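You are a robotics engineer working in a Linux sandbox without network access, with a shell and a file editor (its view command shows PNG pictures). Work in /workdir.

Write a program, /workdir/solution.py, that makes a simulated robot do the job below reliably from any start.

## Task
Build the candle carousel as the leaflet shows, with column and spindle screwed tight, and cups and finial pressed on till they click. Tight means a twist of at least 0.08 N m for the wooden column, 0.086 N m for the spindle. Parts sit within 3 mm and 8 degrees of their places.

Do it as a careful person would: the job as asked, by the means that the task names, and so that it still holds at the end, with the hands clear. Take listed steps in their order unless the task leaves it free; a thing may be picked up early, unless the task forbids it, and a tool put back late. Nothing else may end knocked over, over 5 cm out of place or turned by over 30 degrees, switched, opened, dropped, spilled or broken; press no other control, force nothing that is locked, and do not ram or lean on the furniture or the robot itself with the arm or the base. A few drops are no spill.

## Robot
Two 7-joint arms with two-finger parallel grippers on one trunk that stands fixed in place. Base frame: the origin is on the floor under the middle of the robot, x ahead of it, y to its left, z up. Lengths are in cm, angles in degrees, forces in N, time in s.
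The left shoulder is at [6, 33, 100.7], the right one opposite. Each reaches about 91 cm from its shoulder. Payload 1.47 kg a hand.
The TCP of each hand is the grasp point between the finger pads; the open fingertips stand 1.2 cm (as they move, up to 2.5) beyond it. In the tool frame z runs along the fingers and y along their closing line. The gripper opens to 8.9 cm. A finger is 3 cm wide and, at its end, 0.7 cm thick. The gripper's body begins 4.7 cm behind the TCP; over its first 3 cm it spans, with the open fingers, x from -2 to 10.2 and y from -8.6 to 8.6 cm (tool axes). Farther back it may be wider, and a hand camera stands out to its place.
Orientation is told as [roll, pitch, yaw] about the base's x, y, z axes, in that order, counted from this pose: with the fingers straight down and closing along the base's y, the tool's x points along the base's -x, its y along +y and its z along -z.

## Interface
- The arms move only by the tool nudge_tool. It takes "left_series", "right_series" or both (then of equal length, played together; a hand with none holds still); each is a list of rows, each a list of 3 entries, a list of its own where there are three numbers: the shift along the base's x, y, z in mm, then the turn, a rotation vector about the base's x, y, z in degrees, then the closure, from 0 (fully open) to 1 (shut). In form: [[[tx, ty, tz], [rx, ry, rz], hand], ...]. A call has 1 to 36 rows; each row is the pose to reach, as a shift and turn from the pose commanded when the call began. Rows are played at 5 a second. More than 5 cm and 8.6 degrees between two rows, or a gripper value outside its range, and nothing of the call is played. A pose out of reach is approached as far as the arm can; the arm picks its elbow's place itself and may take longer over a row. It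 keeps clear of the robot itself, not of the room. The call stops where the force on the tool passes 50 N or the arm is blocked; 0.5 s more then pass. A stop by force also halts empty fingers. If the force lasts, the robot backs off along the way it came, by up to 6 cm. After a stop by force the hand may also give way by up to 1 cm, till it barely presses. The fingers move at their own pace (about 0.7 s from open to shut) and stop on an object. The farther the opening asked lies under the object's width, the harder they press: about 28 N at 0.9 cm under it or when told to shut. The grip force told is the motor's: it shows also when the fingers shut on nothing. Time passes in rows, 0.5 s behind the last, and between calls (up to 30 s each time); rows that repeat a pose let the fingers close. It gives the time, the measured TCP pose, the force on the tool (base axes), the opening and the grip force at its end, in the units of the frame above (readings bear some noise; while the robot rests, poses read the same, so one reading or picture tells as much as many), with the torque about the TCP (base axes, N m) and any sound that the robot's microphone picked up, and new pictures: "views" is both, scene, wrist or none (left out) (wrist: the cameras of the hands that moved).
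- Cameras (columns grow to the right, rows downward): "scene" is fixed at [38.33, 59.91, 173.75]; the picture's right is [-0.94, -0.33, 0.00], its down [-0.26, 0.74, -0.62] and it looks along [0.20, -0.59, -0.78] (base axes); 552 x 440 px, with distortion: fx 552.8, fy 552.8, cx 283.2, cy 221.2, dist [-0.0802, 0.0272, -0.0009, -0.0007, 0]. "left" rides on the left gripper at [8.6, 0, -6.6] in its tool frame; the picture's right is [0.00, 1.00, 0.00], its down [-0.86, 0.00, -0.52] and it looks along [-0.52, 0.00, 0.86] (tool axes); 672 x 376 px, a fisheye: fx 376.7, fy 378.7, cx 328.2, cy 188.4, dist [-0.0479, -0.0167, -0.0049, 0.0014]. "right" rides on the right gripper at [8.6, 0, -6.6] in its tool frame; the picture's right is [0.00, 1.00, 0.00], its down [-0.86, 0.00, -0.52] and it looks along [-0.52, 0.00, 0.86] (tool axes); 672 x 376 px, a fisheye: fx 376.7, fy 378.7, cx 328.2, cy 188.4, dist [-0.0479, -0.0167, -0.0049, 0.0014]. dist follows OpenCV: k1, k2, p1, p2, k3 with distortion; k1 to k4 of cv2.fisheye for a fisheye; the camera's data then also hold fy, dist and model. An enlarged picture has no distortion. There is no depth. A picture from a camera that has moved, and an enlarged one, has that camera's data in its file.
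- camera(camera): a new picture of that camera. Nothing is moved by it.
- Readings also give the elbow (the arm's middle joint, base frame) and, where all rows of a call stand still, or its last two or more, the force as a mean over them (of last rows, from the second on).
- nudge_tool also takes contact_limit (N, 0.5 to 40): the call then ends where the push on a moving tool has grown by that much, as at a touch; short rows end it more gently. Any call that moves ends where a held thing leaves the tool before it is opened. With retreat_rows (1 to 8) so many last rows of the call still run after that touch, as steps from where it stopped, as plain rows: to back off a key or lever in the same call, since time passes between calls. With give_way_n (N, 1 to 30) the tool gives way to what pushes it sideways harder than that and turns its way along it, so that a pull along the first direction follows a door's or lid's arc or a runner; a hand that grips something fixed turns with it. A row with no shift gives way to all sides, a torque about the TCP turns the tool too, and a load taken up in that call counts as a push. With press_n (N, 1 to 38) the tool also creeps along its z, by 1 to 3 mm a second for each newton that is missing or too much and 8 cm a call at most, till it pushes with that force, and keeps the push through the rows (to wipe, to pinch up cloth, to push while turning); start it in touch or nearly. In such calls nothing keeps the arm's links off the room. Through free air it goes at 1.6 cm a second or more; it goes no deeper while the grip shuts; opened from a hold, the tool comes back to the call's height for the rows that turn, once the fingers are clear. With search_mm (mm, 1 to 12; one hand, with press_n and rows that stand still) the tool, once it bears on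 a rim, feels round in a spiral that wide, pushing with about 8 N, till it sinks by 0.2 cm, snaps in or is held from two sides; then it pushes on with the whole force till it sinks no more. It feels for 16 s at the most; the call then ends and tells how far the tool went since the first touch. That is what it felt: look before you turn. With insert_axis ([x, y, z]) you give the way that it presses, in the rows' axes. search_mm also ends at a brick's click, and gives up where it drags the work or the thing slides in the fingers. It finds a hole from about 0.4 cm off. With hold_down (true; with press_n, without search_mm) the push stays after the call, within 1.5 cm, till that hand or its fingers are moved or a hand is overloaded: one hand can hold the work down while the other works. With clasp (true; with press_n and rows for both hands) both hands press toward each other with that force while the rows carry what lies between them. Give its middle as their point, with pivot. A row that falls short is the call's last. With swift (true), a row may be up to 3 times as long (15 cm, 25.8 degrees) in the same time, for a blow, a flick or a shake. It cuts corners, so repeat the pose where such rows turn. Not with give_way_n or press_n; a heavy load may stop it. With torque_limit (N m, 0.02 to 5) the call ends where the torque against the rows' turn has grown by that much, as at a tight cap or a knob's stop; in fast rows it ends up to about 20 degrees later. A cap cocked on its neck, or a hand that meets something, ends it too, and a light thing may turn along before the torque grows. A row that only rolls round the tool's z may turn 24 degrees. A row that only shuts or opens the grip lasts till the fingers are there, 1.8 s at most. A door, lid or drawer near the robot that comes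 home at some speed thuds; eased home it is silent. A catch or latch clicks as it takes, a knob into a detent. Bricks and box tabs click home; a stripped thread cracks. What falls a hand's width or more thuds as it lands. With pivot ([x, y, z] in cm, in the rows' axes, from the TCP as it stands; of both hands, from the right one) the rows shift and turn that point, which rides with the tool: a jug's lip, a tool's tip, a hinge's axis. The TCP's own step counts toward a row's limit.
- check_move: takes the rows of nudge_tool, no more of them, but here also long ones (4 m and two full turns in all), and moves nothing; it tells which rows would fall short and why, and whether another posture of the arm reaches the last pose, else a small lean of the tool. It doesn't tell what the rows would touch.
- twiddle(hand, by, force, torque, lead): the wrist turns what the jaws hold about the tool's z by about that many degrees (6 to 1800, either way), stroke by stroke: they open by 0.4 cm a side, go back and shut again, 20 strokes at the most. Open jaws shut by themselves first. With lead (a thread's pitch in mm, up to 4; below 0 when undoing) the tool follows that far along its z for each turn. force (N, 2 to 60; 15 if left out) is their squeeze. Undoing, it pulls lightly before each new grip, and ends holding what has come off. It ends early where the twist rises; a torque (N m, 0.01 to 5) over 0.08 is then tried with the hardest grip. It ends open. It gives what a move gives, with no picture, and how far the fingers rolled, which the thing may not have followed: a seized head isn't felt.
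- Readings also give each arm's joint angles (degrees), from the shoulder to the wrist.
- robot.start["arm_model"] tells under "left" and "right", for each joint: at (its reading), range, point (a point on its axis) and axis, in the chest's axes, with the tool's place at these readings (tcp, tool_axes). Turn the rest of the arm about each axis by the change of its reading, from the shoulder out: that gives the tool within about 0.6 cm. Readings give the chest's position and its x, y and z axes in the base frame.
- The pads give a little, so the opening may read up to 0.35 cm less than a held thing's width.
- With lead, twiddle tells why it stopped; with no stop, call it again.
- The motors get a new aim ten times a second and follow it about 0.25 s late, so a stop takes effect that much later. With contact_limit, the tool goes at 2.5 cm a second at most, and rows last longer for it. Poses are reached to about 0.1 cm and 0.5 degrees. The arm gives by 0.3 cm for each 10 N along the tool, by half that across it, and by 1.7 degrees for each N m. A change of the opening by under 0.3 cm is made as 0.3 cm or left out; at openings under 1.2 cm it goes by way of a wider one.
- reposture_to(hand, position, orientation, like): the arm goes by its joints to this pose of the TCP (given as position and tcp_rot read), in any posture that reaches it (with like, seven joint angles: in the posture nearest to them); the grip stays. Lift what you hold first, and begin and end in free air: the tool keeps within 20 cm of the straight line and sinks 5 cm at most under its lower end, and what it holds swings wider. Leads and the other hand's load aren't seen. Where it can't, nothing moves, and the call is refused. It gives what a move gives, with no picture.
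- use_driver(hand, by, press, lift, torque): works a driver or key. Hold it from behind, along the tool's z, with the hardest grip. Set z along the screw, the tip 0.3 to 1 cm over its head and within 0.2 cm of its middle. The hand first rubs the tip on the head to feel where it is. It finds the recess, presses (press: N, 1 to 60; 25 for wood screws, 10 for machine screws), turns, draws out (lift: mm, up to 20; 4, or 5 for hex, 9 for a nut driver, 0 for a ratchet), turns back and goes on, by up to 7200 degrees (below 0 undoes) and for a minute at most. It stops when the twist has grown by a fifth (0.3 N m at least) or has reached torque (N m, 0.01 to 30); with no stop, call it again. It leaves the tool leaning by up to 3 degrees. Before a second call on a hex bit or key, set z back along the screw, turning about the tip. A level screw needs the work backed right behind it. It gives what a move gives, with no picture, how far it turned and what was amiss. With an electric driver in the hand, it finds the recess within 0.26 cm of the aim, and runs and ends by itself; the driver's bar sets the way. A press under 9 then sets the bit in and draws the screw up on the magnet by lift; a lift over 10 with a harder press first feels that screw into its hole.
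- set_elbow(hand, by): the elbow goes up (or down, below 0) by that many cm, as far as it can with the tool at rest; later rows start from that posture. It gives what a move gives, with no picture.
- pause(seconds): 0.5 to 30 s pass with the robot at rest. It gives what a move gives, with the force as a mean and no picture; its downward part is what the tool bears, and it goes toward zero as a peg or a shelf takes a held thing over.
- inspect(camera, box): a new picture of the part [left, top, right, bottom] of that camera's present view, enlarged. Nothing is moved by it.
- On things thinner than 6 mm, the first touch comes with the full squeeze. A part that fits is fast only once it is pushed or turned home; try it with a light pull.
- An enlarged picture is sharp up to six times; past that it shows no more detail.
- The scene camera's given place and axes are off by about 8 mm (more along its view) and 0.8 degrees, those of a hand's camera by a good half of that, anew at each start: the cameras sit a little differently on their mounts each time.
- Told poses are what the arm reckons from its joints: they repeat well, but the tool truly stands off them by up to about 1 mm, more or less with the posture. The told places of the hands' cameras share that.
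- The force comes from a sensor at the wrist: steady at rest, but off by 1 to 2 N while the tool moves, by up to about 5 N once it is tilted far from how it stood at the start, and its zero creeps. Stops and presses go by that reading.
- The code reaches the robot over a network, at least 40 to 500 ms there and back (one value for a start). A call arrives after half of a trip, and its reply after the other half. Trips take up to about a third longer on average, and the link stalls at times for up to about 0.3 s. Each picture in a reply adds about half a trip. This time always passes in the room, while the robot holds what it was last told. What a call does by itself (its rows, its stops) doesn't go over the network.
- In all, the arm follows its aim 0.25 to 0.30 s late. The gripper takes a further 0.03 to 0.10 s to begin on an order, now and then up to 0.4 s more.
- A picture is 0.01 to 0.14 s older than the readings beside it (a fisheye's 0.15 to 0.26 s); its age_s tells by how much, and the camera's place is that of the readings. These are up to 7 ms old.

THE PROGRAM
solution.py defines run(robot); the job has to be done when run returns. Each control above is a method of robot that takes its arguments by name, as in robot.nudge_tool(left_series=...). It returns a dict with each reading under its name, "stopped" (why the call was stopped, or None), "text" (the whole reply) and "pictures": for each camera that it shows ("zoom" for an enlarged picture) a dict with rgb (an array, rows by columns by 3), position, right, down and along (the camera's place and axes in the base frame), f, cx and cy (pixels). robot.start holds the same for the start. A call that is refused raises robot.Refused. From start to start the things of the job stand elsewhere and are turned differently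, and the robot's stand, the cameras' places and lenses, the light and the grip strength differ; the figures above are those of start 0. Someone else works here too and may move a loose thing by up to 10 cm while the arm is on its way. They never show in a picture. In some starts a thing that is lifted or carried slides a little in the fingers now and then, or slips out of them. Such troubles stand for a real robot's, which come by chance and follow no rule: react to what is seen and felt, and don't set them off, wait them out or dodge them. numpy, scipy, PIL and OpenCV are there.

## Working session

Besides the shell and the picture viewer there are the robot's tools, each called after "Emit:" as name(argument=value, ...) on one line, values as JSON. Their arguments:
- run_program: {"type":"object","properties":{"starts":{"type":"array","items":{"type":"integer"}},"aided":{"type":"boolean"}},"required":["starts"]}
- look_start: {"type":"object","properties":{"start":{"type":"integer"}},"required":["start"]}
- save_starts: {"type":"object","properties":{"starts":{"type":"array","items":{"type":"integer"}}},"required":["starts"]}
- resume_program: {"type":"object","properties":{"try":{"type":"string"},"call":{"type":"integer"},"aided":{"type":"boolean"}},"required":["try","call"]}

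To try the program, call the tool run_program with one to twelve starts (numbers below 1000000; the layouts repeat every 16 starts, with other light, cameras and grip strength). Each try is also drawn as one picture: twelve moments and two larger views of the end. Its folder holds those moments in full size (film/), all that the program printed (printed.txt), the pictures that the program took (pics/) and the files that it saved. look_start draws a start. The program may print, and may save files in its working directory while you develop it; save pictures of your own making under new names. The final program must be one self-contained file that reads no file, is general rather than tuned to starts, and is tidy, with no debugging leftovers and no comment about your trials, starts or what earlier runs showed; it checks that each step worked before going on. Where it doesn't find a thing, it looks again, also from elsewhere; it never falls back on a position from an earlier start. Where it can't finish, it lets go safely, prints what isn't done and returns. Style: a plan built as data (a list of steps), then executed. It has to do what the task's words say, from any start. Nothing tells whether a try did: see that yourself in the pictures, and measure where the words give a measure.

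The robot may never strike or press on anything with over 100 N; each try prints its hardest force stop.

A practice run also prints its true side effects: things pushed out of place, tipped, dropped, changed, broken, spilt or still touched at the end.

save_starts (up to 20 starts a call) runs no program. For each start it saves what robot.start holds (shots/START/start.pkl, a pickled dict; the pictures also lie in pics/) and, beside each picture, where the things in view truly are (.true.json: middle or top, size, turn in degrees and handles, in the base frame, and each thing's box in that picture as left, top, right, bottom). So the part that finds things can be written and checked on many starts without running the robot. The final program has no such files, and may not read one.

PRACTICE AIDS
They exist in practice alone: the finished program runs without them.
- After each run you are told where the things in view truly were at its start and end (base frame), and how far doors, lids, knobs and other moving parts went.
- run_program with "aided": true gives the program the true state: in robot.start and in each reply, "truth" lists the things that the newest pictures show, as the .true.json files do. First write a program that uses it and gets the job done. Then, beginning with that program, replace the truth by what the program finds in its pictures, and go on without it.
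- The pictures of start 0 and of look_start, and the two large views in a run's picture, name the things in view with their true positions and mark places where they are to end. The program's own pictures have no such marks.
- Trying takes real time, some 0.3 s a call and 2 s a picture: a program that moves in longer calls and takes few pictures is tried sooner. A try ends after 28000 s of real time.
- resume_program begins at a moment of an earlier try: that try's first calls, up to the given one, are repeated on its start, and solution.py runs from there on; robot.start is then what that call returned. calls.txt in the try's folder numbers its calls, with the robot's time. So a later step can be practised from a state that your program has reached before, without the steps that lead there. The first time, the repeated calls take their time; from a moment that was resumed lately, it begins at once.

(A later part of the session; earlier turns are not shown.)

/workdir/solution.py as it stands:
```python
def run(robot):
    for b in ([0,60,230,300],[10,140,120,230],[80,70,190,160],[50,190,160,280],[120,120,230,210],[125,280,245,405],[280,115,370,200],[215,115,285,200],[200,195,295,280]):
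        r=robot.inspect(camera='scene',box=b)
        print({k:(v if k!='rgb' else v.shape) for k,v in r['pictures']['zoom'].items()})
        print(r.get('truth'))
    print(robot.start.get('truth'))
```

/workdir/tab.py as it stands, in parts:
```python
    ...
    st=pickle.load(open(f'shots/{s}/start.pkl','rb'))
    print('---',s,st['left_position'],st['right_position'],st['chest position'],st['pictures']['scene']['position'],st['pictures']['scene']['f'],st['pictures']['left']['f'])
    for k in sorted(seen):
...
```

```bash
cd /workdir; ls -R runs/003_start0; grep -v "^\[" runs/003_start0/printed.txt | head -3; cat runs/003_start0/calls.txt
```

```text
runs/003_start0:
calls.txt
film
film.png
pics
printed.txt
solution.py

runs/003_start0/film:
00_0s.png
01_0s.png
02_0s.png
03_0s.png
04_0s.png
05_0s.png
06_2s.png
07_2s.png
08_2s.png
09_2s.png
10_2s.png
11_2s.png

runs/003_start0/pics:
000_left.json
000_left.png
000_right.json
000_right.png
000_scene.json
000_scene.png
001_zoom.json
001_zoom.png
002_zoom.json
002_zoom.png
003_zoom.json
003_zoom.png
004_zoom.json
004_zoom.png
005_zoom.json
005_zoom.png
006_zoom.json
006_zoom.png
007_zoom.json
007_zoom.png
008_zoom.json
008_zoom.png
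009_zoom.json
009_zoom.png
{'position': array([ 38.33,  59.91, 173.75]), 'right': array([-0.9449, -0.3274,  0.    ]), 'down': array([-0.2566,  0.7407, -0.6208]), 'along': array([ 0.2032, -0.5866, -0.7839]), 'f': 996.6, 'cx': 528.9, 'cy': 297.5, 'age_s': 0.034, 'rgb': (443, 552, 3)}
{'position': array([ 38.33,  59.91, 173.75]), 'right': array([-0.9449, -0.3274,  0.    ]), 'down': array([-0.2566,  0.7407, -0.6208]), 'along': array([ 0.2032, -0.5866, -0.7839]), 'f': 2667.7, 'cx': 1343.8, 'cy': 398.7, 'age_s': 0.034, 'rgb': (443, 552, 3)}
{'position': array([ 38.33,  59.91, 173.75]), 'right': array([-0.9449, -0.3274,  0.    ]), 'down': array([-0.2566,  0.7407, -0.6208]), 'along': array([ 0.2032, -0.5866, -0.7839]), 'f': 2660.3, 'cx': 997.1, 'cy': 737.9, 'age_s': 0.047, 'rgb': (443, 552, 3)}
1 0.1 s inspect
2 0.3 s inspect
3 0.5 s inspect
4 0.7 s inspect
5 0.9 s inspect
6 1.1 s inspect
7 1.2 s inspect
8 1.4 s inspect
9 1.6 s inspect
```

View /workdir/runs/003_start0/film.png

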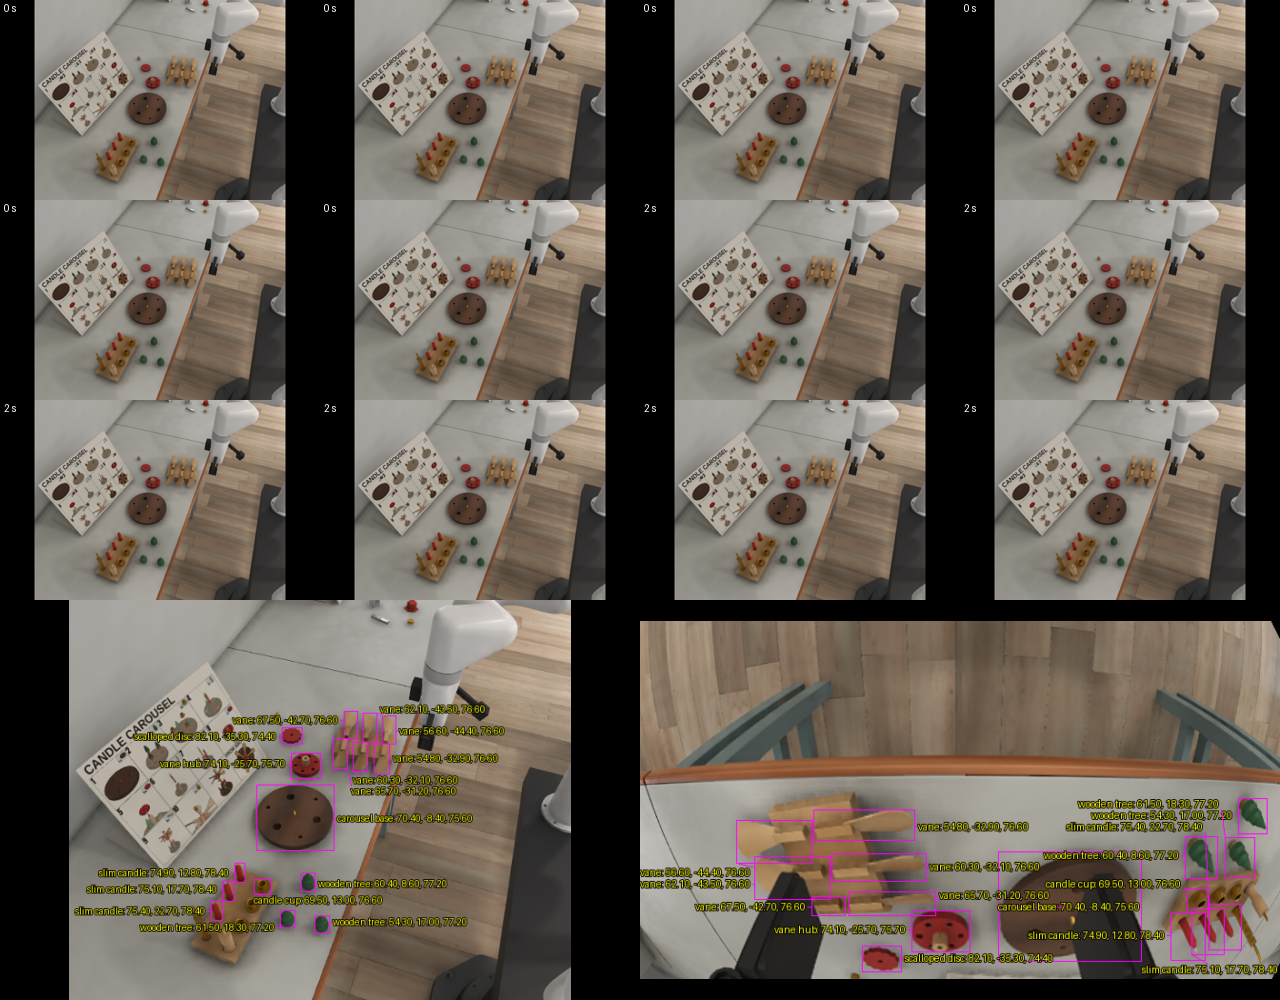

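```bash
cd /workdir; cat > mont.py <<'E'
import sys
from PIL import Image, ImageDraw
import os
def mont(files,out,cols=3,scale=1.0):
    ims=[Image.open(f).convert('RGB') for f in files]
    ims=[i.resize((int(i.width*scale),int(i.height*scale)),Image.LANCZOS) for i in ims]
    w=max(i.width for i in ims);h=max(i.height for i in ims)
    rows=(len(ims)+cols-1)//cols
    W=Image.new('RGB',(w*cols,h*rows))
    d=ImageDraw.Draw(W)
    for k,i in enumerate(ims):
        W.paste(i,(w*(k%cols),h*(k//cols)))
        d.text((w*(k%cols)+3,h*(k//cols)+3),os.path.basename(files[k]),fill=(255,255,0))
    W.save(out)
if __name__=='__main__':
    mont(sys.argv[4:],sys.argv[1],int(sys.argv[2]),float(sys.argv[3]))
E
python3 mont.py pics/m.png 3 1 runs/003_start0/pics/00*_zoom.png
```

```text
(no output)
```

View /workdir/pics/m.png

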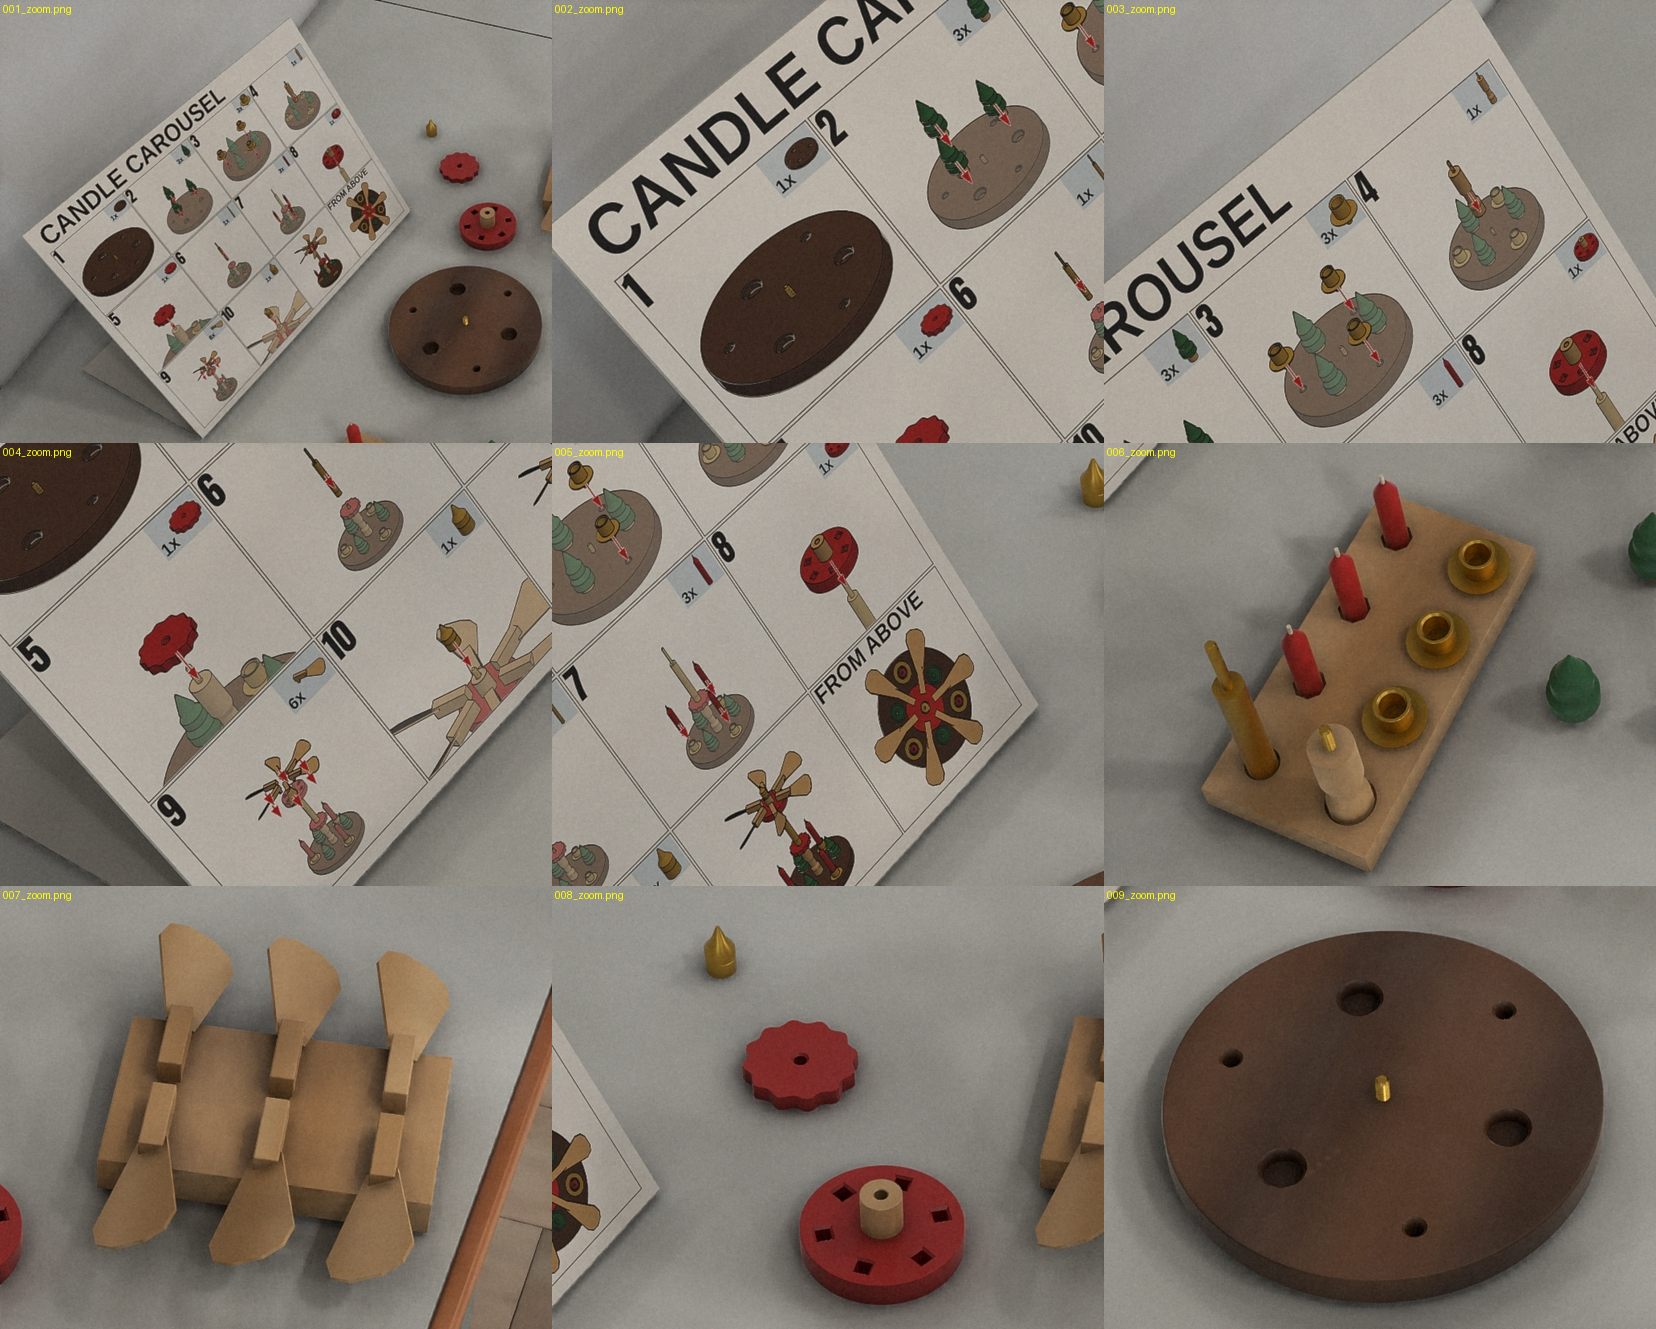

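```bash
mkdir -p /workdir/dev; cd /workdir; cat > dev/x0.py <<'E'
import numpy as np, time, pickle
from scipy.spatial.transform import Rotation as Rot
DOWN=np.diag([-1.,1,-1])
SH={'left':np.array([6,33,100.7]),'right':np.array([6,-33,100.7])}
def att(h,t):
    return Rot.from_euler('yz',[-t,h],degrees=True).as_matrix()@np.diag([1.,-1,-1])
def rpy(R): return Rot.from_matrix(R@DOWN).as_euler('xyz',degrees=True)
def azim(side,p):
    d=np.array(p[:2])-SH[side][:2]; return np.degrees(np.arctan2(d[1],d[0]))
class Arm:
    def __init__(s,robot,side):
        s.r=robot;s.side=side;s.last=robot.start;s.cl=0.
    @property
    def p(s): return np.array(s.last[s.side+'_position'])
    @property
    def R(s): return Rot.from_euler('xyz',s.last[s.side+'_tcp_rot'],degrees=True).as_matrix()@DOWN
    def show(s,tag=''):
        l=s.last;k=s.side
        extra=[x for x in l['text'].split('\n') if not x.startswith(('left_','right_','chest','time_s','pictures'))]
        print(tag,k,'t',l['time_s'],l[k+'_position'],l[k+'_tcp_rot'],'F',l[k+'_wrist_force'],'T',l[k+'_ft_torque'],'gap',l[k+'_finger_gap'],l[k+'_grip_force'],'q',l[k+'_joint angles'],l['stopped'],extra)
    def go(s,p=None,R=None,cl=None,step=4.,hold=0,**kw):
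        p=s.p if p is None else np.array(p,float)
        d=p-s.p; rv=np.zeros(3) if R is None else Rot.from_matrix(R@s.R.T).as_rotvec(degrees=True)
        if cl is not None: s.cl=cl
        n=int(max(1,np.ceil(np.linalg.norm(d)/step),np.ceil(np.linalg.norm(rv)/8)))
        rows=[[(d*10*k/n).tolist(),(rv*k/n).tolist(),s.cl] for k in range(1,n+1)]
        rows+=[rows[-1]]*hold
        s.last=s.r.nudge_tool(**{s.side+'_series':rows},**kw); s.show('go'); return s.last
    def repose(s,p,R):
        a=azim(s.side,p)
        like=[-a if s.side=='left' else a,10,0,100,0,80,0]
        s.last=s.r.reposture_to(hand=s.side,position=list(map(float,p)),orientation=rpy(R).tolist(),like=like); s.show('repose')
    def pic(s,box=None):
        r=s.r.camera(camera=s.side) if box is None else s.r.inspect(camera=s.side,box=box)
        if box is None and r.get('truth'):
            for t in r['truth']:
                key=(t['name'],tuple(t.get('centre',())))
                if key not in SEEN: SEEN.add(key); print('   TRUTH',t)
        return r
SEEN=set()
E
cat dev/x0.py - > solution.py <<'E'
def run(robot):
    t0=time.time()
    L=Arm(robot,'left');R=Arm(robot,'right')
    L.repose([56,25,98],att(0,30)); L.pic()
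    R.repose([56,-30,98],att(0,30)); R.pic()
    print(L.last['text'])
    L.go([64,18,98],att(0,30)); L.pic()
    L.go([68,26,92],att(0,30)); L.pic()
    L.go([70,22,90],att(0,0)); L.pic()
    L.pic([200,100,460,280]); L.pic([270,150,382,213]); L.pic([0,0,112,63]); L.pic([0,0,672,376]);L.pic([250,100,350,300])
    R.go([64,-35,100],att(0,30)); R.pic()
    R.go([76,-35,90],att(0,30)); R.pic()
    R.go([57,-38,88],att(0,30)); R.pic()
    R.go([66,-8,90],att(0,30)); R.pic()
    R.go([70,-8,90],att(20,0)); R.pic()
    R.go([82,-35,85],att(0,0)); R.pic()
    robot.camera(camera='scene')
    print(time.time()-t0)
E
```

```text
(no output)
```

Emit:
run_program(starts=[0], aided=true)

```text
start 0: the program ran to its end; ended at 28 s after 28 calls; force stops 0; side effects: none; picture: runs/004_start0/film.png
truly, at the start (base frame, cm): carousel base middle [70.4, -8.4, 75.6], turned -88.0 degrees; slim candle middle [74.9, 12.8, 78.4], turned -93.0 degrees; wooden tree middle [60.4, 8.6, 77.2], turned -83.0 degrees; slim candle middle [75.1, 17.7, 78.4], turned -93.0 degrees; wooden tree middle [54.3, 17.0, 77.2], turned -115.0 degrees; slim candle middle [75.4, 22.7, 78.4], turned -93.0 degrees; wooden tree middle [61.5, 18.3, 77.2], turned -76.0 degrees; scalloped disc middle [82.1, -35.3, 74.4], turned -90.0 degrees; vane hub middle [74.1, -25.7, 75.7], turned -88.0 degrees; vane middle [56.6, -44.4, 76.6], turned -81.0 degrees; vane middle [62.1, -43.5, 76.6], turned -81.0 degrees; vane middle [67.5, -42.7, 76.6], turned -81.0 degrees; vane middle [54.8, -32.9, 76.6], turned 99.0 degrees; vane middle [60.3, -32.1, 76.6], turned 99.0 degrees; vane middle [65.7, -31.2, 76.6], turned 99.0 degrees; candle cup middle [69.5, 13.0, 76.6], turned -93.0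 degrees
truly, at the end (base frame, cm): carousel base middle [70.4, -8.4, 75.6], turned -88.0 degrees; slim candle middle [74.9, 12.8, 78.4], turned -93.0 degrees; wooden tree middle [60.4, 8.6, 77.2], turned -83.0 degrees; slim candle middle [75.1, 17.7, 78.4], turned -93.0 degrees; wooden tree middle [54.3, 17.0, 77.2], turned -115.0 degrees; slim candle middle [75.4, 22.7, 78.4], turned -93.0 degrees; wooden tree middle [61.5, 18.3, 77.2], turned -76.0 degrees; scalloped disc middle [82.1, -35.3, 74.4], turned -90.0 degrees; vane hub middle [74.1, -25.7, 75.7], turned -88.0 degrees; vane middle [56.6, -44.4, 76.6], turned -81.0 degrees; vane middle [62.1, -43.5, 76.6], turned -81.0 degrees; vane middle [67.5, -42.7, 76.6], turned -81.0 degrees; vane middle [54.8, -32.9, 76.6], turned 99.0 degrees; vane middle [60.3, -32.1, 76.6], turned 99.0 degrees; vane middle [65.7, -31.2, 76.6], turned 99.0 degrees; candle cup middle [69.5, 13.0, 76.6], turned -93.0 degrees
rque: [0.01, 0.05, 0.01]
right_finger_gap: 8.87
right_grip_force: 0.1
right_joint angles: [83.6, -35.8, -58.0, 128.6, -30.9, 74.7, -139.8]
right_elbow: [8.8, -48.29, 126.09]
chest position: [-0.01, 0.01, 100.68]
chest axes: [[1.0, 0.0, 0.0], [0.0, 1.0, 0.0], [0.0, 0.0, 1.0]]
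go left t 9.8 [64.01, 18.2, 97.98] [0.1, 29.7, -179.6] F [-0.2, 0.0, 0.0] T [0.01, -0.01, 0.02] gap 8.87 0.1 q [33.8, 7.6, -18.6, 117.5, -12.2, 27.2, 25.8] None ["left joints allow a turn about the tool's z of: [200.0, -200.0]"]
go left t 12.1 [68.04, 25.82, 92.07] [-0.3, 30.0, 179.8] F [-0.1, 0.2, -0.1] T [-0.01, 0.0, -0.01] gap 8.87 0.0 q [22.3, 16.9, -15.8, 116.6, 0.5, 17.4, 7.9] None ["left joints allow a turn about the tool's z of: [220.0, -210.0]"]
go left t 13.8 [70.06, 21.92, 90.17] [0.0, 0.3, 179.9] F [-0.2, -0.1, 0.8] T [-0.01, -0.04, -0.01] gap 8.87 0.1 q [16.8, 39.6, -10.5, 72.2, 7.1, 68.6, 6.0] None ["left joints allow a turn about the tool's z of: [200.0, -180.0]"]
go right t 16.3 [64.06, -34.95, 100.02] [0.3, 30.0, -179.7] F [0.0, 0.1, -0.4] T [-0.01, -0.01, 0.0] gap 8.87 0.0 q [43.7, 2.9, -46.1, 121.1, 6.2, 27.0, -6.8] None ["right joints allow a turn about the tool's z of: [220.0, -170.0]"]
go right t 18.0 [75.99, -35.02, 90.02] [0.0, 30.1, 179.8] F [0.0, 0.3, 0.3] T [-0.05, 0.04, -0.03] gap 8.87 0.0 q [25.4, 35.6, -31.4, 95.9, 37.6, 26.2, -26.2] None ["right joints allow a turn about the tool's z of: [210.0, -210.0]"]
go right t 20.6 [57.04, -38.01, 88.03] [0.0, 30.1, 179.8] F [0.2, 0.1, -0.4] T [-0.02, 0.04, -0.01] gap 8.87 0.0 q [33.2, 4.2, -35.4, 141.3, 30.7, 6.0, -31.1] None ["right joints allow a turn about the tool's z of: [240.0, -150.0]"]
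go right t 23.1 [66.04, -7.99, 89.96] [0.1, 29.9, -179.9] F [0.2, 0.0, 0.0] T [0.0, 0.06, 0.0] gap 8.87 0.0 q [63.4, 30.6, -42.1, 108.4, 14.6, 21.7, 17.9] None ["right joints allow a turn about the tool's z of: [190.0, -230.0]"]
go right t 25.8 [69.81, -7.96, 89.98] [0.0, -0.2, -160.2] F [0.1, 0.0, 0.0] T [0.0, 0.04, 0.0] gap 8.87 0.0 q [33.3, 52.5, -24.4, 53.0, 19.6, 78.0, -6.2] None ["right joints allow a turn about the tool's z of: [190.0, -180.0]"]
go right t 27.9 [76.96, -24.12, 87.0] [-0.3, 0.0, -171.8] F [0.0, -0.5, 0.2] T [0.05, 0.01, 0.0] gap 8.87 0.0 q [10.9, 69.6, -17.7, 24.7, 16.9, 86.8, -4.7] None ['right hand out of reach, approached as far as the arm can: row 5 (row 5: the arm is stretched; short by 1.0 cm and 1.0 degrees)', "right joints allow a turn about the tool's z of: [180.0, -170.0]"]
43.641796350479126
```

```bash
cd /workdir; d=$(ls -d runs/* | tail -1); cat $d/printed.txt | cut -c1-330; ls $d/pics | grep png
```

```text
repose left t 3.2 [55.97, 24.94, 98.02] [0.1, 30.1, 179.8] F [0.2, 0.5, 0.0] T [-0.06, 0.04, -0.04] gap 8.87 0.1 q [31.2, -10.8, -21.3, 137.2, -20.7, 24.4, 25.8] None []
   TRUTH {'name': 'carousel base', 'centre': [70.4, -8.4, 75.6], 'size': [19.0, 19.0, 3.2], 'yaw': -88.0, 'tilt': 0, 'foot_top_z': [74.0, 77.2]}
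   TRUTH {'name': 'slim candle', 'centre': [74.9, 12.8, 78.4], 'size': [1.4, 1.4, 7.6], 'yaw': -93.0, 'tilt': 0, 'foot_top_z': [74.6, 82.2]}
   TRUTH {'name': 'wooden tree', 'centre': [60.4, 8.6, 77.2], 'size': [3.0, 3.0, 6.4], 'yaw': -83.0, 'tilt': 0, 'foot_top_z': [74.0, 80.4]}
   TRUTH {'name': 'slim candle', 'centre': [75.1, 17.7, 78.4], 'size': [1.4, 1.4, 7.6], 'yaw': -93.0, 'tilt': 0, 'foot_top_z': [74.6, 82.2]}
   TRUTH {'name': 'wooden tree', 'centre': [54.3, 17.0, 77.2], 'size': [3.0, 3.0, 6.4], 'yaw': -115.0, 'tilt': 0, 'foot_top_z': [74.0, 80.4]}
   TRUTH {'name': 'slim candle', 'centre': [75.4, 22.7, 78.4], 'size': [1.4, 1.4, 7.6], 'yaw': -93.0, 'tilt': 0, 'foot_top_z': [74.6, 82.2]}
   TRUTH {'name': 'wooden tree', 'centre': [61.5, 18.3, 77.2], 'size': [3.0, 3.0, 6.4], 'yaw': -76.0, 'tilt': 0, 'foot_top_z': [74.0, 80.4]}
   TRUTH {'name': 'scalloped disc', 'centre': [82.1, -35.3, 74.4], 'size': [5.8, 5.8, 0.9], 'yaw': -90.0, 'tilt': 0, 'foot_top_z': [74.0, 74.9]}
   TRUTH {'name': 'vane hub', 'centre': [74.1, -25.7, 75.7], 'size': [7.8, 7.8, 3.4], 'yaw': -88.0, 'tilt': 0, 'foot_top_z': [74.0, 77.4]}
   TRUTH {'name': 'vane', 'centre': [56.6, -44.4, 76.6], 'size': [10.2, 3.9, 2.9], 'yaw': -81.0, 'tilt': 0, 'foot_top_z': [75.1, 78.0]}
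   TRUTH {'name': 'vane', 'centre': [62.1, -43.5, 76.6], 'size': [10.2, 3.9, 2.9], 'yaw': -81.0, 'tilt': 0, 'foot_top_z': [75.1, 78.0]}
   TRUTH {'name': 'vane', 'centre': [67.5, -42.7, 76.6], 'size': [10.2, 3.9, 2.9], 'yaw': -81.0, 'tilt': 0, 'foot_top_z': [75.1, 78.0]}
   TRUTH {'name': 'vane', 'centre': [54.8, -32.9, 76.6], 'size': [10.2, 3.9, 2.9], 'yaw': 99.0, 'tilt': 0, 'foot_top_z': [75.1, 78.0]}
   TRUTH {'name': 'vane', 'centre': [60.3, -32.1, 76.6], 'size': [10.2, 3.9, 2.9], 'yaw': 99.0, 'tilt': 0, 'foot_top_z': [75.1, 78.0]}
   TRUTH {'name': 'vane', 'centre': [65.7, -31.2, 76.6], 'size': [10.2, 3.9, 2.9], 'yaw': 99.0, 'tilt': 0, 'foot_top_z': [75.1, 78.0]}
   TRUTH {'name': 'candle cup', 'centre': [69.5, 13.0, 76.6], 'size': [3.6, 3.6, 2.8], 'yaw': -93.0, 'tilt': 0, 'foot_top_z': [75.2, 78.0]}
repose right t 7.4 [55.99, -30.03, 97.98] [-0.3, 30.0, 179.9] F [-0.1, 0.1, 0.1] T [-0.01, 0.02, -0.01] gap 8.87 0.1 q [39.6, -13.8, -36.1, 138.4, -22.3, 24.1, 20.3] None []
time_s: 3.2
left_position: [55.97, 24.94, 98.02]
left_tcp_rot: [0.1, 30.1, 179.8]
left_wrist_force: [0.2, 0.5, 0.0]
left_ft_torque: [-0.06, 0.04, -0.04]
left_finger_gap: 8.87
left_grip_force: 0.1
left_joint angles: [31.2, -10.8, -21.3, 137.2, -20.7, 24.4, 25.8]
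left_elbow: [6.41, 35.01, 130.41]
right_position: [43.69, -23.97, 98.75]
right_tcp_rot: [0.0, 0.1, 0.0]
right_wrist_force: [0.3, -0.1, -0.1]
right_ft_torque: [0.01, 0.05, 0.01]
right_finger_gap: 8.87
right_grip_force: 0.1
right_joint angles: [83.6, -35.8, -58.0, 128.6, -30.9, 74.7, -139.8]
right_elbow: [8.8, -48.29, 126.09]
chest position: [-0.01, 0.01, 100.68]
chest axes: [[1.0, 0.0, 0.0], [0.0, 1.0, 0.0], [0.0, 0.0, 1.0]]
go left t 9.8 [64.01, 18.2, 97.98] [0.1, 29.7, -179.6] F [-0.2, 0.0, 0.0] T [0.01, -0.01, 0.02] gap 8.87 0.1 q [33.8, 7.6, -18.6, 117.5, -12.2, 27.2, 25.8] None ["left joints allow a turn about the tool's z of: [200.0, -200.0]"]
go left t 12.1 [68.04, 25.82, 92.07] [-0.3, 30.0, 179.8] F [-0.1, 0.2, -0.1] T [-0.01, 0.0, -0.01] gap 8.87 0.0 q [22.3, 16.9, -15.8, 116.6, 0.5, 17.4, 7.9] None ["left joints allow a turn about the tool's z of: [220.0, -210.0]"]
go left t 13.8 [70.06, 21.92, 90.17] [0.0, 0.3, 179.9] F [-0.2, -0.1, 0.8] T [-0.01, -0.04, -0.01] gap 8.87 0.1 q [16.8, 39.6, -10.5, 72.2, 7.1, 68.6, 6.0] None ["left joints allow a turn about the tool's z of: [200.0, -180.0]"]
go right t 16.3 [64.06, -34.95, 100.02] [0.3, 30.0, -179.7] F [0.0, 0.1, -0.4] T [-0.01, -0.01, 0.0] gap 8.87 0.0 q [43.7, 2.9, -46.1, 121.1, 6.2, 27.0, -6.8] None ["right joints allow a turn about the tool's z of: [220.0, -170.0]"]
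go right t 18.0 [75.99, -35.02, 90.02] [0.0, 30.1, 179.8] F [0.0, 0.3, 0.3] T [-0.05, 0.04, -0.03] gap 8.87 0.0 q [25.4, 35.6, -31.4, 95.9, 37.6, 26.2, -26.2] None ["right joints allow a turn about the tool's z of: [210.0, -210.0]"]
go right t 20.6 [57.04, -38.01, 88.03] [0.0, 30.1, 179.8] F [0.2, 0.1, -0.4] T [-0.02, 0.04, -0.01] gap 8.87 0.0 q [33.2, 4.2, -35.4, 141.3, 30.7, 6.0, -31.1] None ["right joints allow a turn about the tool's z of: [240.0, -150.0]"]
go right t 23.1 [66.04, -7.99, 89.96] [0.1, 29.9, -179.9] F [0.2, 0.0, 0.0] T [0.0, 0.06, 0.0] gap 8.87 0.0 q [63.4, 30.6, -42.1, 108.4, 14.6, 21.7, 17.9] None ["right joints allow a turn about the tool's z of: [190.0, -230.0]"]
go right t 25.8 [69.81, -7.96, 89.98] [0.0, -0.2, -160.2] F [0.1, 0.0, 0.0] T [0.0, 0.04, 0.0] gap 8.87 0.0 q [33.3, 52.5, -24.4, 53.0, 19.6, 78.0, -6.2] None ["right joints allow a turn about the tool's z of: [190.0, -180.0]"]
go right t 27.9 [76.96, -24.12, 87.0] [-0.3, 0.0, -171.8] F [0.0, -0.5, 0.2] T [0.05, 0.01, 0.0] gap 8.87 0.0 q [10.9, 69.6, -17.7, 24.7, 16.9, 86.8, -4.7] None ['right hand out of reach, approached as far as the arm can: row 5 (row 5: the arm is stretched; short by 1.0 cm and 1.0 degrees)', "right joints allow a turn about the 
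43.641796350479126
000_left.png
000_right.png
000_scene.png
002_left.png
005_right.png
007_left.png
009_left.png
012_left.png
013_zoom.png
014_zoom.png
015_zoom.png
016_zoom.png
017_zoom.png
019_right.png
021_right.png
024_right.png
026_right.png
029_right.png
031_right.png
032_scene.png
```

```bash
cd /workdir; d=runs/004_start0/pics; python3 mont.py pics/m.png 3 1 $d/00[2-9]*.png $d/0[1-3]*.png; for f in $d/012_left $d/01[3-7]_zoom; do :; done; cat $d/012_left.json; echo; for f in $d/01[3-7]_zoom.json; do cat $f; echo; done
```

```text
{"position": [78.68, 21.93, 96.62], "right": [-0.0017, -1.0, -0.0006], "down": [-0.8554, 0.0011, 0.5179], "along": [-0.5179, 0.0014, -0.8554], "f": 376.7, "cx": 328.2, "cy": 188.4, "fy": 378.7, "dist": [-0.0479, -0.0167, -0.0049, 0.0014], "model": "fisheye", "age_s": 0.207}
{"position": [78.7, 21.95, 96.64], "right": [-0.0012, -1.0, -0.0002], "down": [-0.8559, 0.0009, 0.5171], "along": [-0.5171, 0.0008, -0.8559], "f": 905.5, "cx": 330.8, "cy": 331.4, "age_s": 0.186}
{"position": [78.7, 21.95, 96.67], "right": [-0.0011, -1.0, -0.0], "down": [-0.8563, 0.0009, 0.5165], "along": [-0.5165, 0.0006, -0.8563], "f": 2235.0, "cx": 349.4, "cy": 377.3, "age_s": 0.186}
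{"position": [78.71, 21.92, 96.67], "right": [-0.0013, -1.0, -0.0], "down": [-0.8565, 0.0011, 0.5161], "along": [-0.5161, 0.0007, -0.8565], "f": 667.9, "cx": 1140.0, "cy": 796.4, "age_s": 0.195}
{"position": [78.71, 21.92, 96.68], "right": [-0.0013, -1.0, -0.0], "down": [-0.8566, 0.0011, 0.5161], "along": [-0.5161, 0.0007, -0.8566], "f": 156.7, "cx": 335.8, "cy": 335.8, "age_s": 0.208}
{"position": [78.7, 21.92, 96.68], "right": [-0.0013, -1.0, -0.0], "down": [-0.8566, 0.0011, 0.516], "along": [-0.516, 0.0007, -0.8566], "f": 1215.0, "cx": 432.2, "cy": 294.6, "age_s": 0.197}
```

View /workdir/pics/m.png

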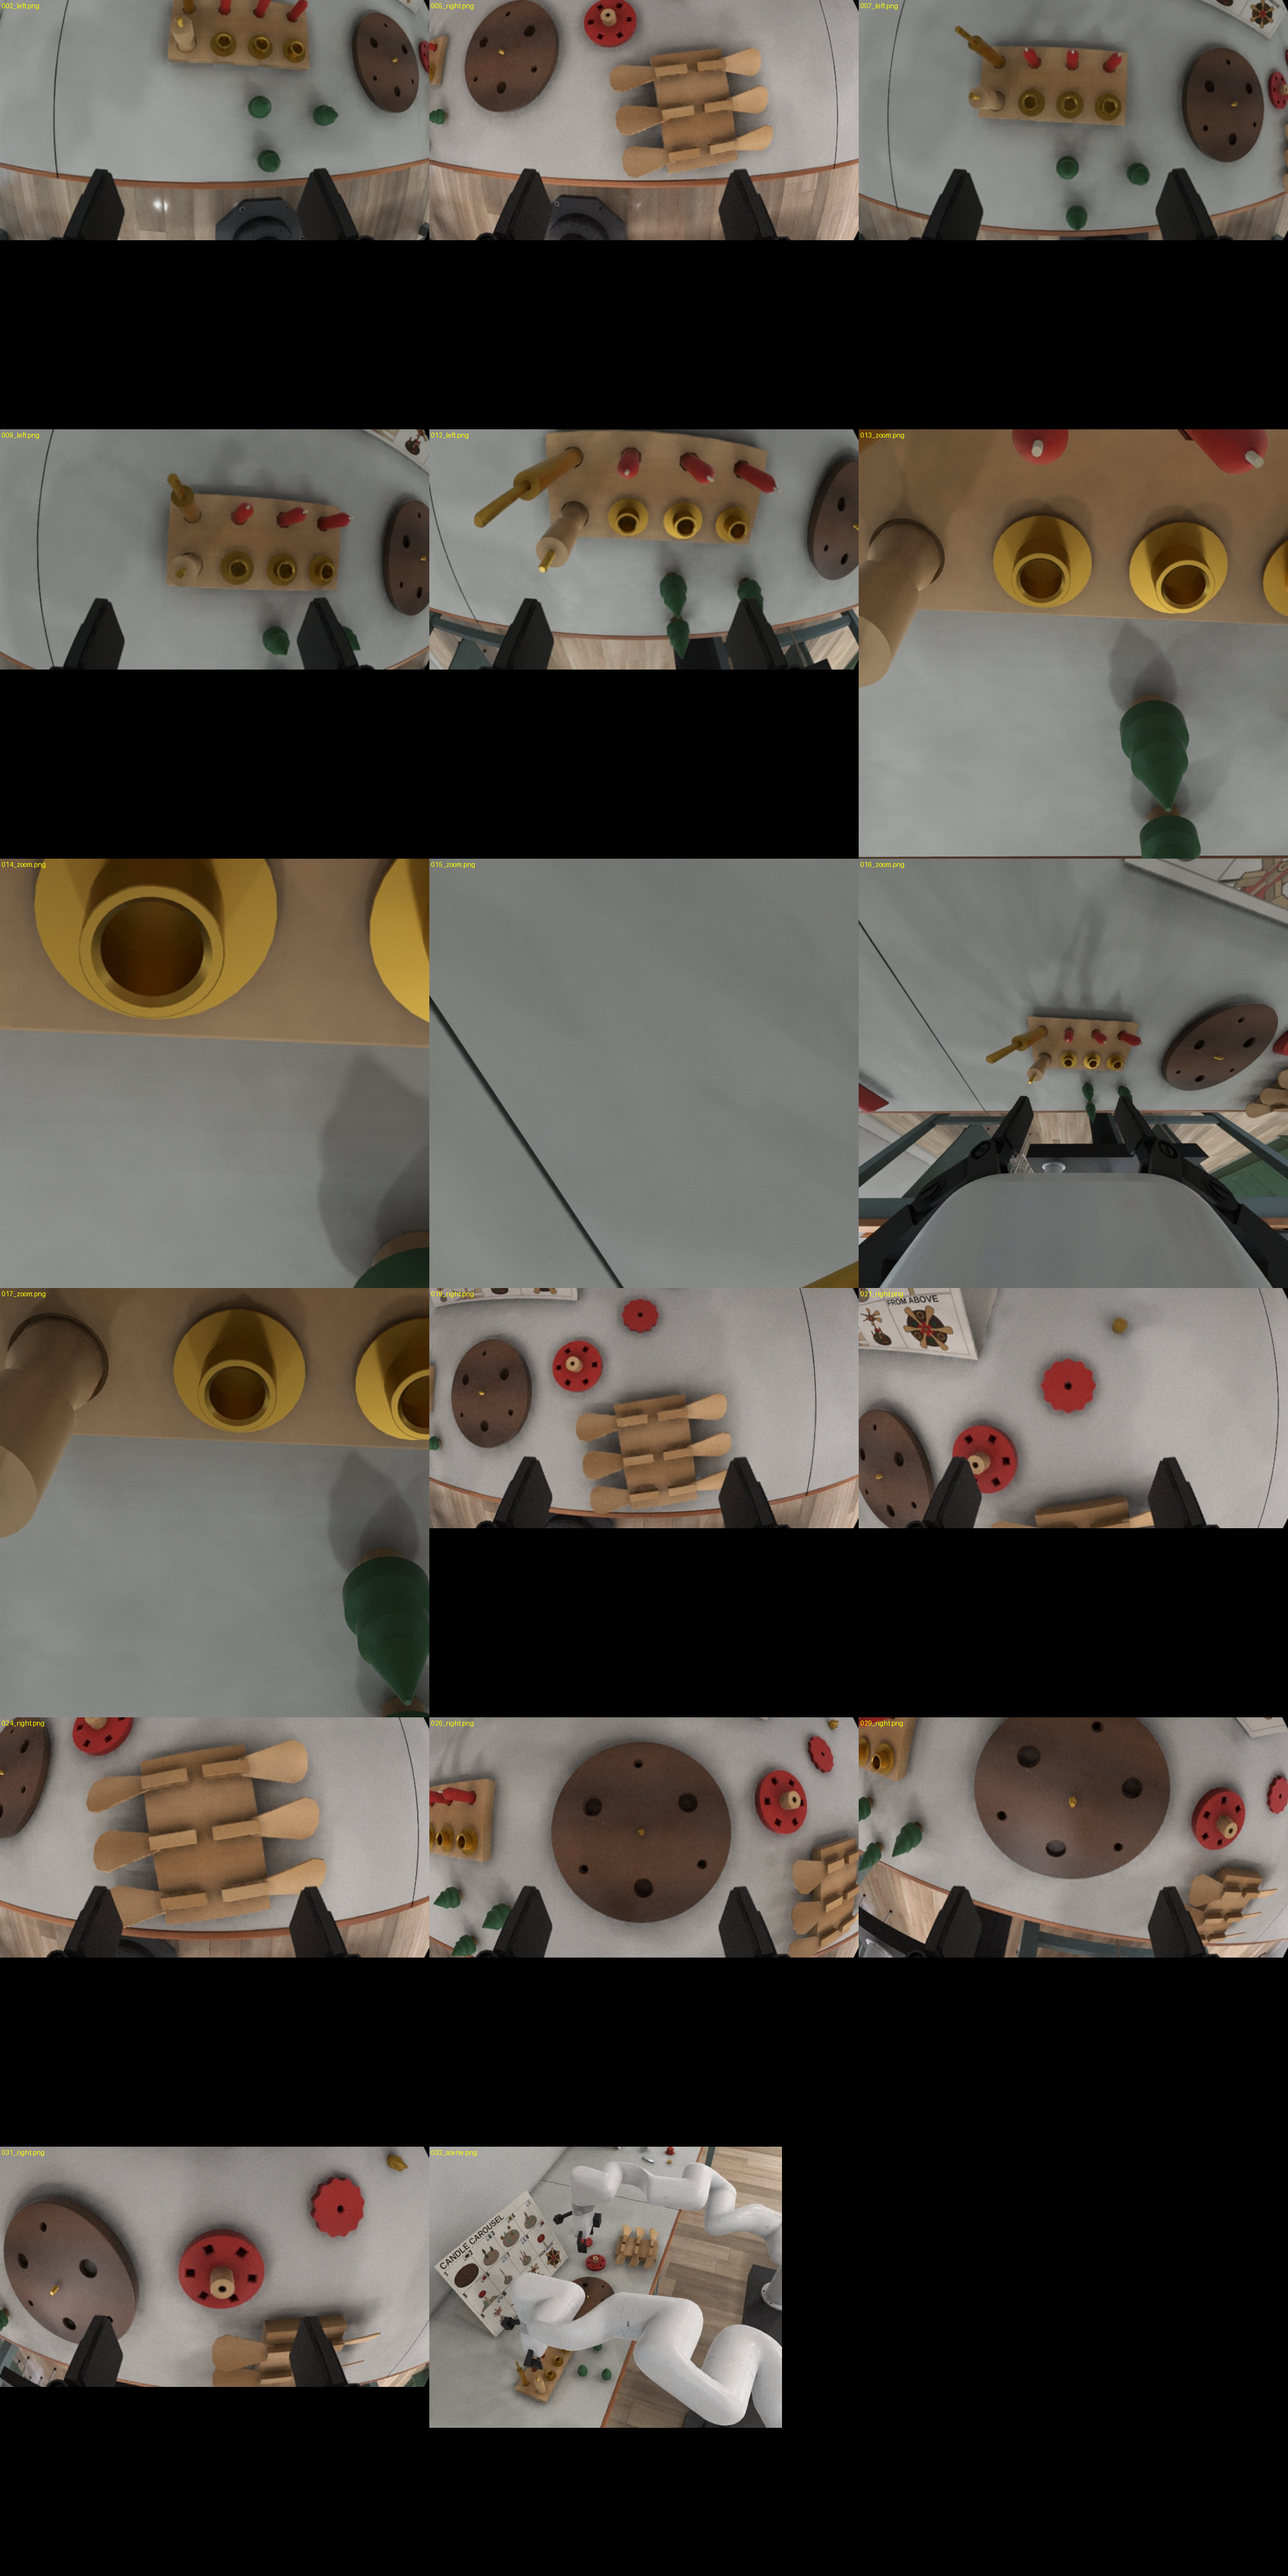

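```bash
cd /workdir; cat >> dev/x0.py <<'E'
CAMP=np.array([8.61,0,-6.64]); CAMR=np.array([[0,1,0],[-.8565,0,-.5161],[-.5161,0,.8565]]).T
def fish(n):
    r=np.hypot(*n); th=np.arctan(r); k=[-0.0479,-0.0167,-0.0049,0.0014]
    td=th*(1+sum(k[i]*th**(2*i+2) for i in range(4)))
    return np.array([328.2,188.4])+np.array([376.7,378.7])*np.array(n)*td/max(r,1e-9)
def zoom(a,P,rad):
    c=(a.R@CAMR).T@(np.array(P)-a.p-a.R@CAMP); n=c[:2]/c[2]; h=rad/c[2]
    l,r,m=fish(n-[h,0]),fish(n+[h,0]),fish(n)
    box=[int(max(0,l[0])),int(np.clip(m[1]-8,0,360)),int(min(672,r[0])),int(np.clip(m[1]+8,16,376))]
    return a.pic(box)
def lookpose(P,R,dist):
    return np.array(P)-(R@CAMR)[:,2]*dist-R@CAMP
def look(a,P,h,t,dist,rad):
    R=att(h,t); a.go(lookpose(P,R,dist),R,hold=4); return zoom(a,P,rad)
def clo(gap): return float(np.clip(1-gap/8.9,0,1))
E
cat dev/x0.py - > solution.py <<'E'
def run(robot):
    t0=time.time()
    L=Arm(robot,'left');R=Arm(robot,'right')
    R.repose([56,-20,98],att(20,0))
    R.go([70.4,-8.4,84],att(20,0),cl=clo(2.5),hold=3)
    r=zoom(R,[70.4,-8.4,77],4); print(r['text'])
    R.go([70.4,-8.4,77],step=.3,contact_limit=3)
    R.go(R.p+[0,0,.3],hold=3)
    R.go(cl=1,hold=4)
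    R.go(R.p+[0,0,1],hold=4)
    R.go([61,-5,R.p[2]],step=1,hold=3)
    R.go(R.p+[0,0,-1],hold=4)
    R.go(cl=clo(3),hold=3)
    R.go(R.p+[0,0,10])
    R.cl=0
    B=[61,-5,76]
    for h,t,d in [(30,31,20),(-50,20,20),(110,20,20),(30,0,20),(30,50,25),(30,31,30),(160,5,20),(-100,5,20)]:
        look(R,B,h,t,d,10.5)
    R.go([55,-40,100],att(0,30))
    L.repose([56,15,100],att(-30,20))
    for h,t,d in [(-30,31,20),(50,20,20),(-110,20,20),(-30,0,20),(-30,50,25),(-30,31,30),(-160,5,20),(100,5,20)]:
        if h in(-110,100): L.go(R=att(-30,10))
        look(L,B,h,t,d,10.5)
    print(time.time()-t0)
E
sed -i 's/^        look(R,B,h,t,d,10.5)/        if h in(110,-100): R.go(R=att(30,10))\n        look(R,B,h,t,d,10.5)/' solution.py
```

```text
(no output)
```

Emit:
run_program(starts=[0])

```text
start 0: the program ran to its end; ended at 106 s after 49 calls; force stops 0; side effects: none; picture: runs/005_start0/film.png
truly, at the start (base frame, cm): carousel base middle [70.4, -8.4, 75.6], turned -88.0 degrees; slim candle middle [74.9, 12.8, 78.4], turned -93.0 degrees; wooden tree middle [60.4, 8.6, 77.2], turned -83.0 degrees; slim candle middle [75.1, 17.7, 78.4], turned -93.0 degrees; wooden tree middle [54.3, 17.0, 77.2], turned -115.0 degrees; slim candle middle [75.4, 22.7, 78.4], turned -93.0 degrees; wooden tree middle [61.5, 18.3, 77.2], turned -76.0 degrees; scalloped disc middle [82.1, -35.3, 74.4], turned -90.0 degrees; vane hub middle [74.1, -25.7, 75.7], turned -88.0 degrees; vane middle [56.6, -44.4, 76.6], turned -81.0 degrees; vane middle [62.1, -43.5, 76.6], turned -81.0 degrees; vane middle [67.5, -42.7, 76.6], turned -81.0 degrees; vane middle [54.8, -32.9, 76.6], turned 99.0 degrees; vane middle [60.3, -32.1, 76.6], turned 99.0 degrees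; vane middle [65.7, -31.2, 76.6], turned 99.0 degrees; candle cup middle [69.5, 13.0, 76.6], turned -93.0 degrees
truly, at the end (base frame, cm): carousel base middle [61.0, -4.9, 75.6], turned -88.0 degrees; slim candle middle [74.9, 12.8, 78.4], turned -93.0 degrees; wooden tree middle [60.4, 8.6, 77.2], turned -83.0 degrees; slim candle middle [75.1, 17.7, 78.4], turned -93.0 degrees; wooden tree middle [54.3, 17.0, 77.2], turned -115.0 degrees; slim candle middle [75.4, 22.7, 78.4], turned -93.0 degrees; wooden tree middle [61.5, 18.3, 77.2], turned -76.0 degrees; scalloped disc middle [82.1, -35.3, 74.4], turned -90.0 degrees; vane hub middle [74.1, -25.7, 75.7], turned -88.0 degrees; vane middle [56.6, -44.4, 76.6], turned -81.0 degrees; vane middle [62.1, -43.5, 76.6], turned -81.0 degrees; vane middle [67.5, -42.7, 76.6], turned -81.0 degrees; vane middle [54.8, -32.9, 76.6], turned 99.0 degrees; vane middle [60.3, -32.1, 76.6], turned 99.0 degrees; vane middle [65.7, -31.2, 76.6], turned 99.0 degrees; candle cup middle [69.5, 13.0, 76.6], turned -93.0 degrees
the tool's z of: [190.0, -210.0]"]
repose left t 68.6 [56.01, 14.96, 100.01] [0.1, 20.0, 150.1] F [0.0, 0.1, 0.2] T [0.0, 0.02, 0.0] gap 8.87 0.1 q [1.3, -2.7, 17.1, 121.0, 7.1, 42.2, -15.9] None []
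go left t 71.3 [57.54, -2.99, 85.86] [-0.3, 30.9, 149.7] F [0.3, 0.4, 0.4] T [-0.04, 0.09, -0.03] gap 8.87 0.0 q [26.5, 24.0, 6.8, 117.2, -26.6, 8.9, 27.1] None ["left joints allow a turn about the tool's z of: [230.0, -220.0]"]
go left t 75.1 [59.77, -6.52, 86.46] [0.4, 20.1, -129.8] F [-0.1, 0.2, 0.4] T [-0.03, 0.0, -0.02] gap 8.87 0.1 q [51.0, 46.5, -13.4, 69.2, -11.5, 65.8, 96.6] None ["left joints allow a turn about the tool's z of: [290.0, -100.0]"]
go left t 78.2 [59.77, -6.57, 86.45] [-0.1, 10.1, 150.1] F [0.1, 0.4, 0.5] T [-0.06, 0.03, -0.01] gap 8.87 0.0 q [29.2, 37.4, 9.9, 84.9, -9.7, 48.4, 12.4] None ["left joints allow a turn about the tool's z of: [210.0, -190.0]"]
go left t 81.8 [61.71, -3.06, 86.44] [-0.2, 20.0, 70.1] F [0.2, 0.3, 0.5] T [-0.04, 0.03, 0.0] gap 8.87 0.1 q [3.1, 47.4, 35.6, 76.5, -6.6, 58.9, -78.4] None ["left joints allow a turn about the tool's z of: [110.0, -280.0]"]
go left t 85.7 [62.43, -5.87, 86.5] [0.2, 0.0, 149.7] F [-0.1, 0.3, 0.2] T [-0.04, -0.02, 0.0] gap 8.87 0.0 q [28.9, 51.3, 10.3, 58.3, -8.2, 71.1, 7.8] None ["left joints allow a turn about the tool's z of: [190.0, -180.0]"]
go left t 88.8 [53.61, -0.76, 88.79] [0.2, 49.8, 150.2] F [0.5, 0.2, 0.1] T [-0.02, 0.09, -0.03] gap 8.87 0.0 q [77.4, 23.7, -47.6, 137.7, -21.4, -26.5, 34.2] None ["left joints allow a turn about the tool's z of: [310.0, -290.0]"]
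go left t 91.2 [57.61, -3.02, 95.85] [-0.2, 30.9, 150.0] F [0.3, 0.5, 0.0] T [-0.06, 0.06, -0.03] gap 8.87 0.0 q [30.2, 13.6, 5.1, 113.9, -10.5, 22.0, 13.6] None ["left joints allow a turn about the tool's z of: [220.0, -210.0]"]
go left t 96.2 [60.23, -5.25, 86.6] [-0.2, 5.3, 20.0] F [-0.1, 0.3, 0.4] T [-0.04, -0.02, 0.01] gap 8.87 0.0 q [16.9, 51.4, 30.0, 62.4, -19.2, 74.0, -116.8] None ["left joints allow a turn about the tool's z of: [60.0, -310.0]"]
go left t 100.5 [60.31, -5.21, 86.59] [0.4, 9.9, 150.2] F [0.0, 0.6, 0.3] T [-0.08, 0.01, -0.01] gap 8.87 0.1 q [31.4, 36.3, 5.0, 85.9, -4.7, 48.0, 8.2] None ["left joints allow a turn about the tool's z of: [200.0, -190.0]"]
go left t 105.4 [60.77, -4.26, 86.64] [-0.3, 5.0, -80.1] F [0.0, 0.7, 0.2] T [-0.09, 0.0, 0.01] gap 8.87 0.2 q [46.1, 50.0, -19.2, 61.3, 11.6, 74.4, 129.5] None ["left joints allow a turn about the tool's z of: [330.0, -50.0]"]
94.8504695892334
```

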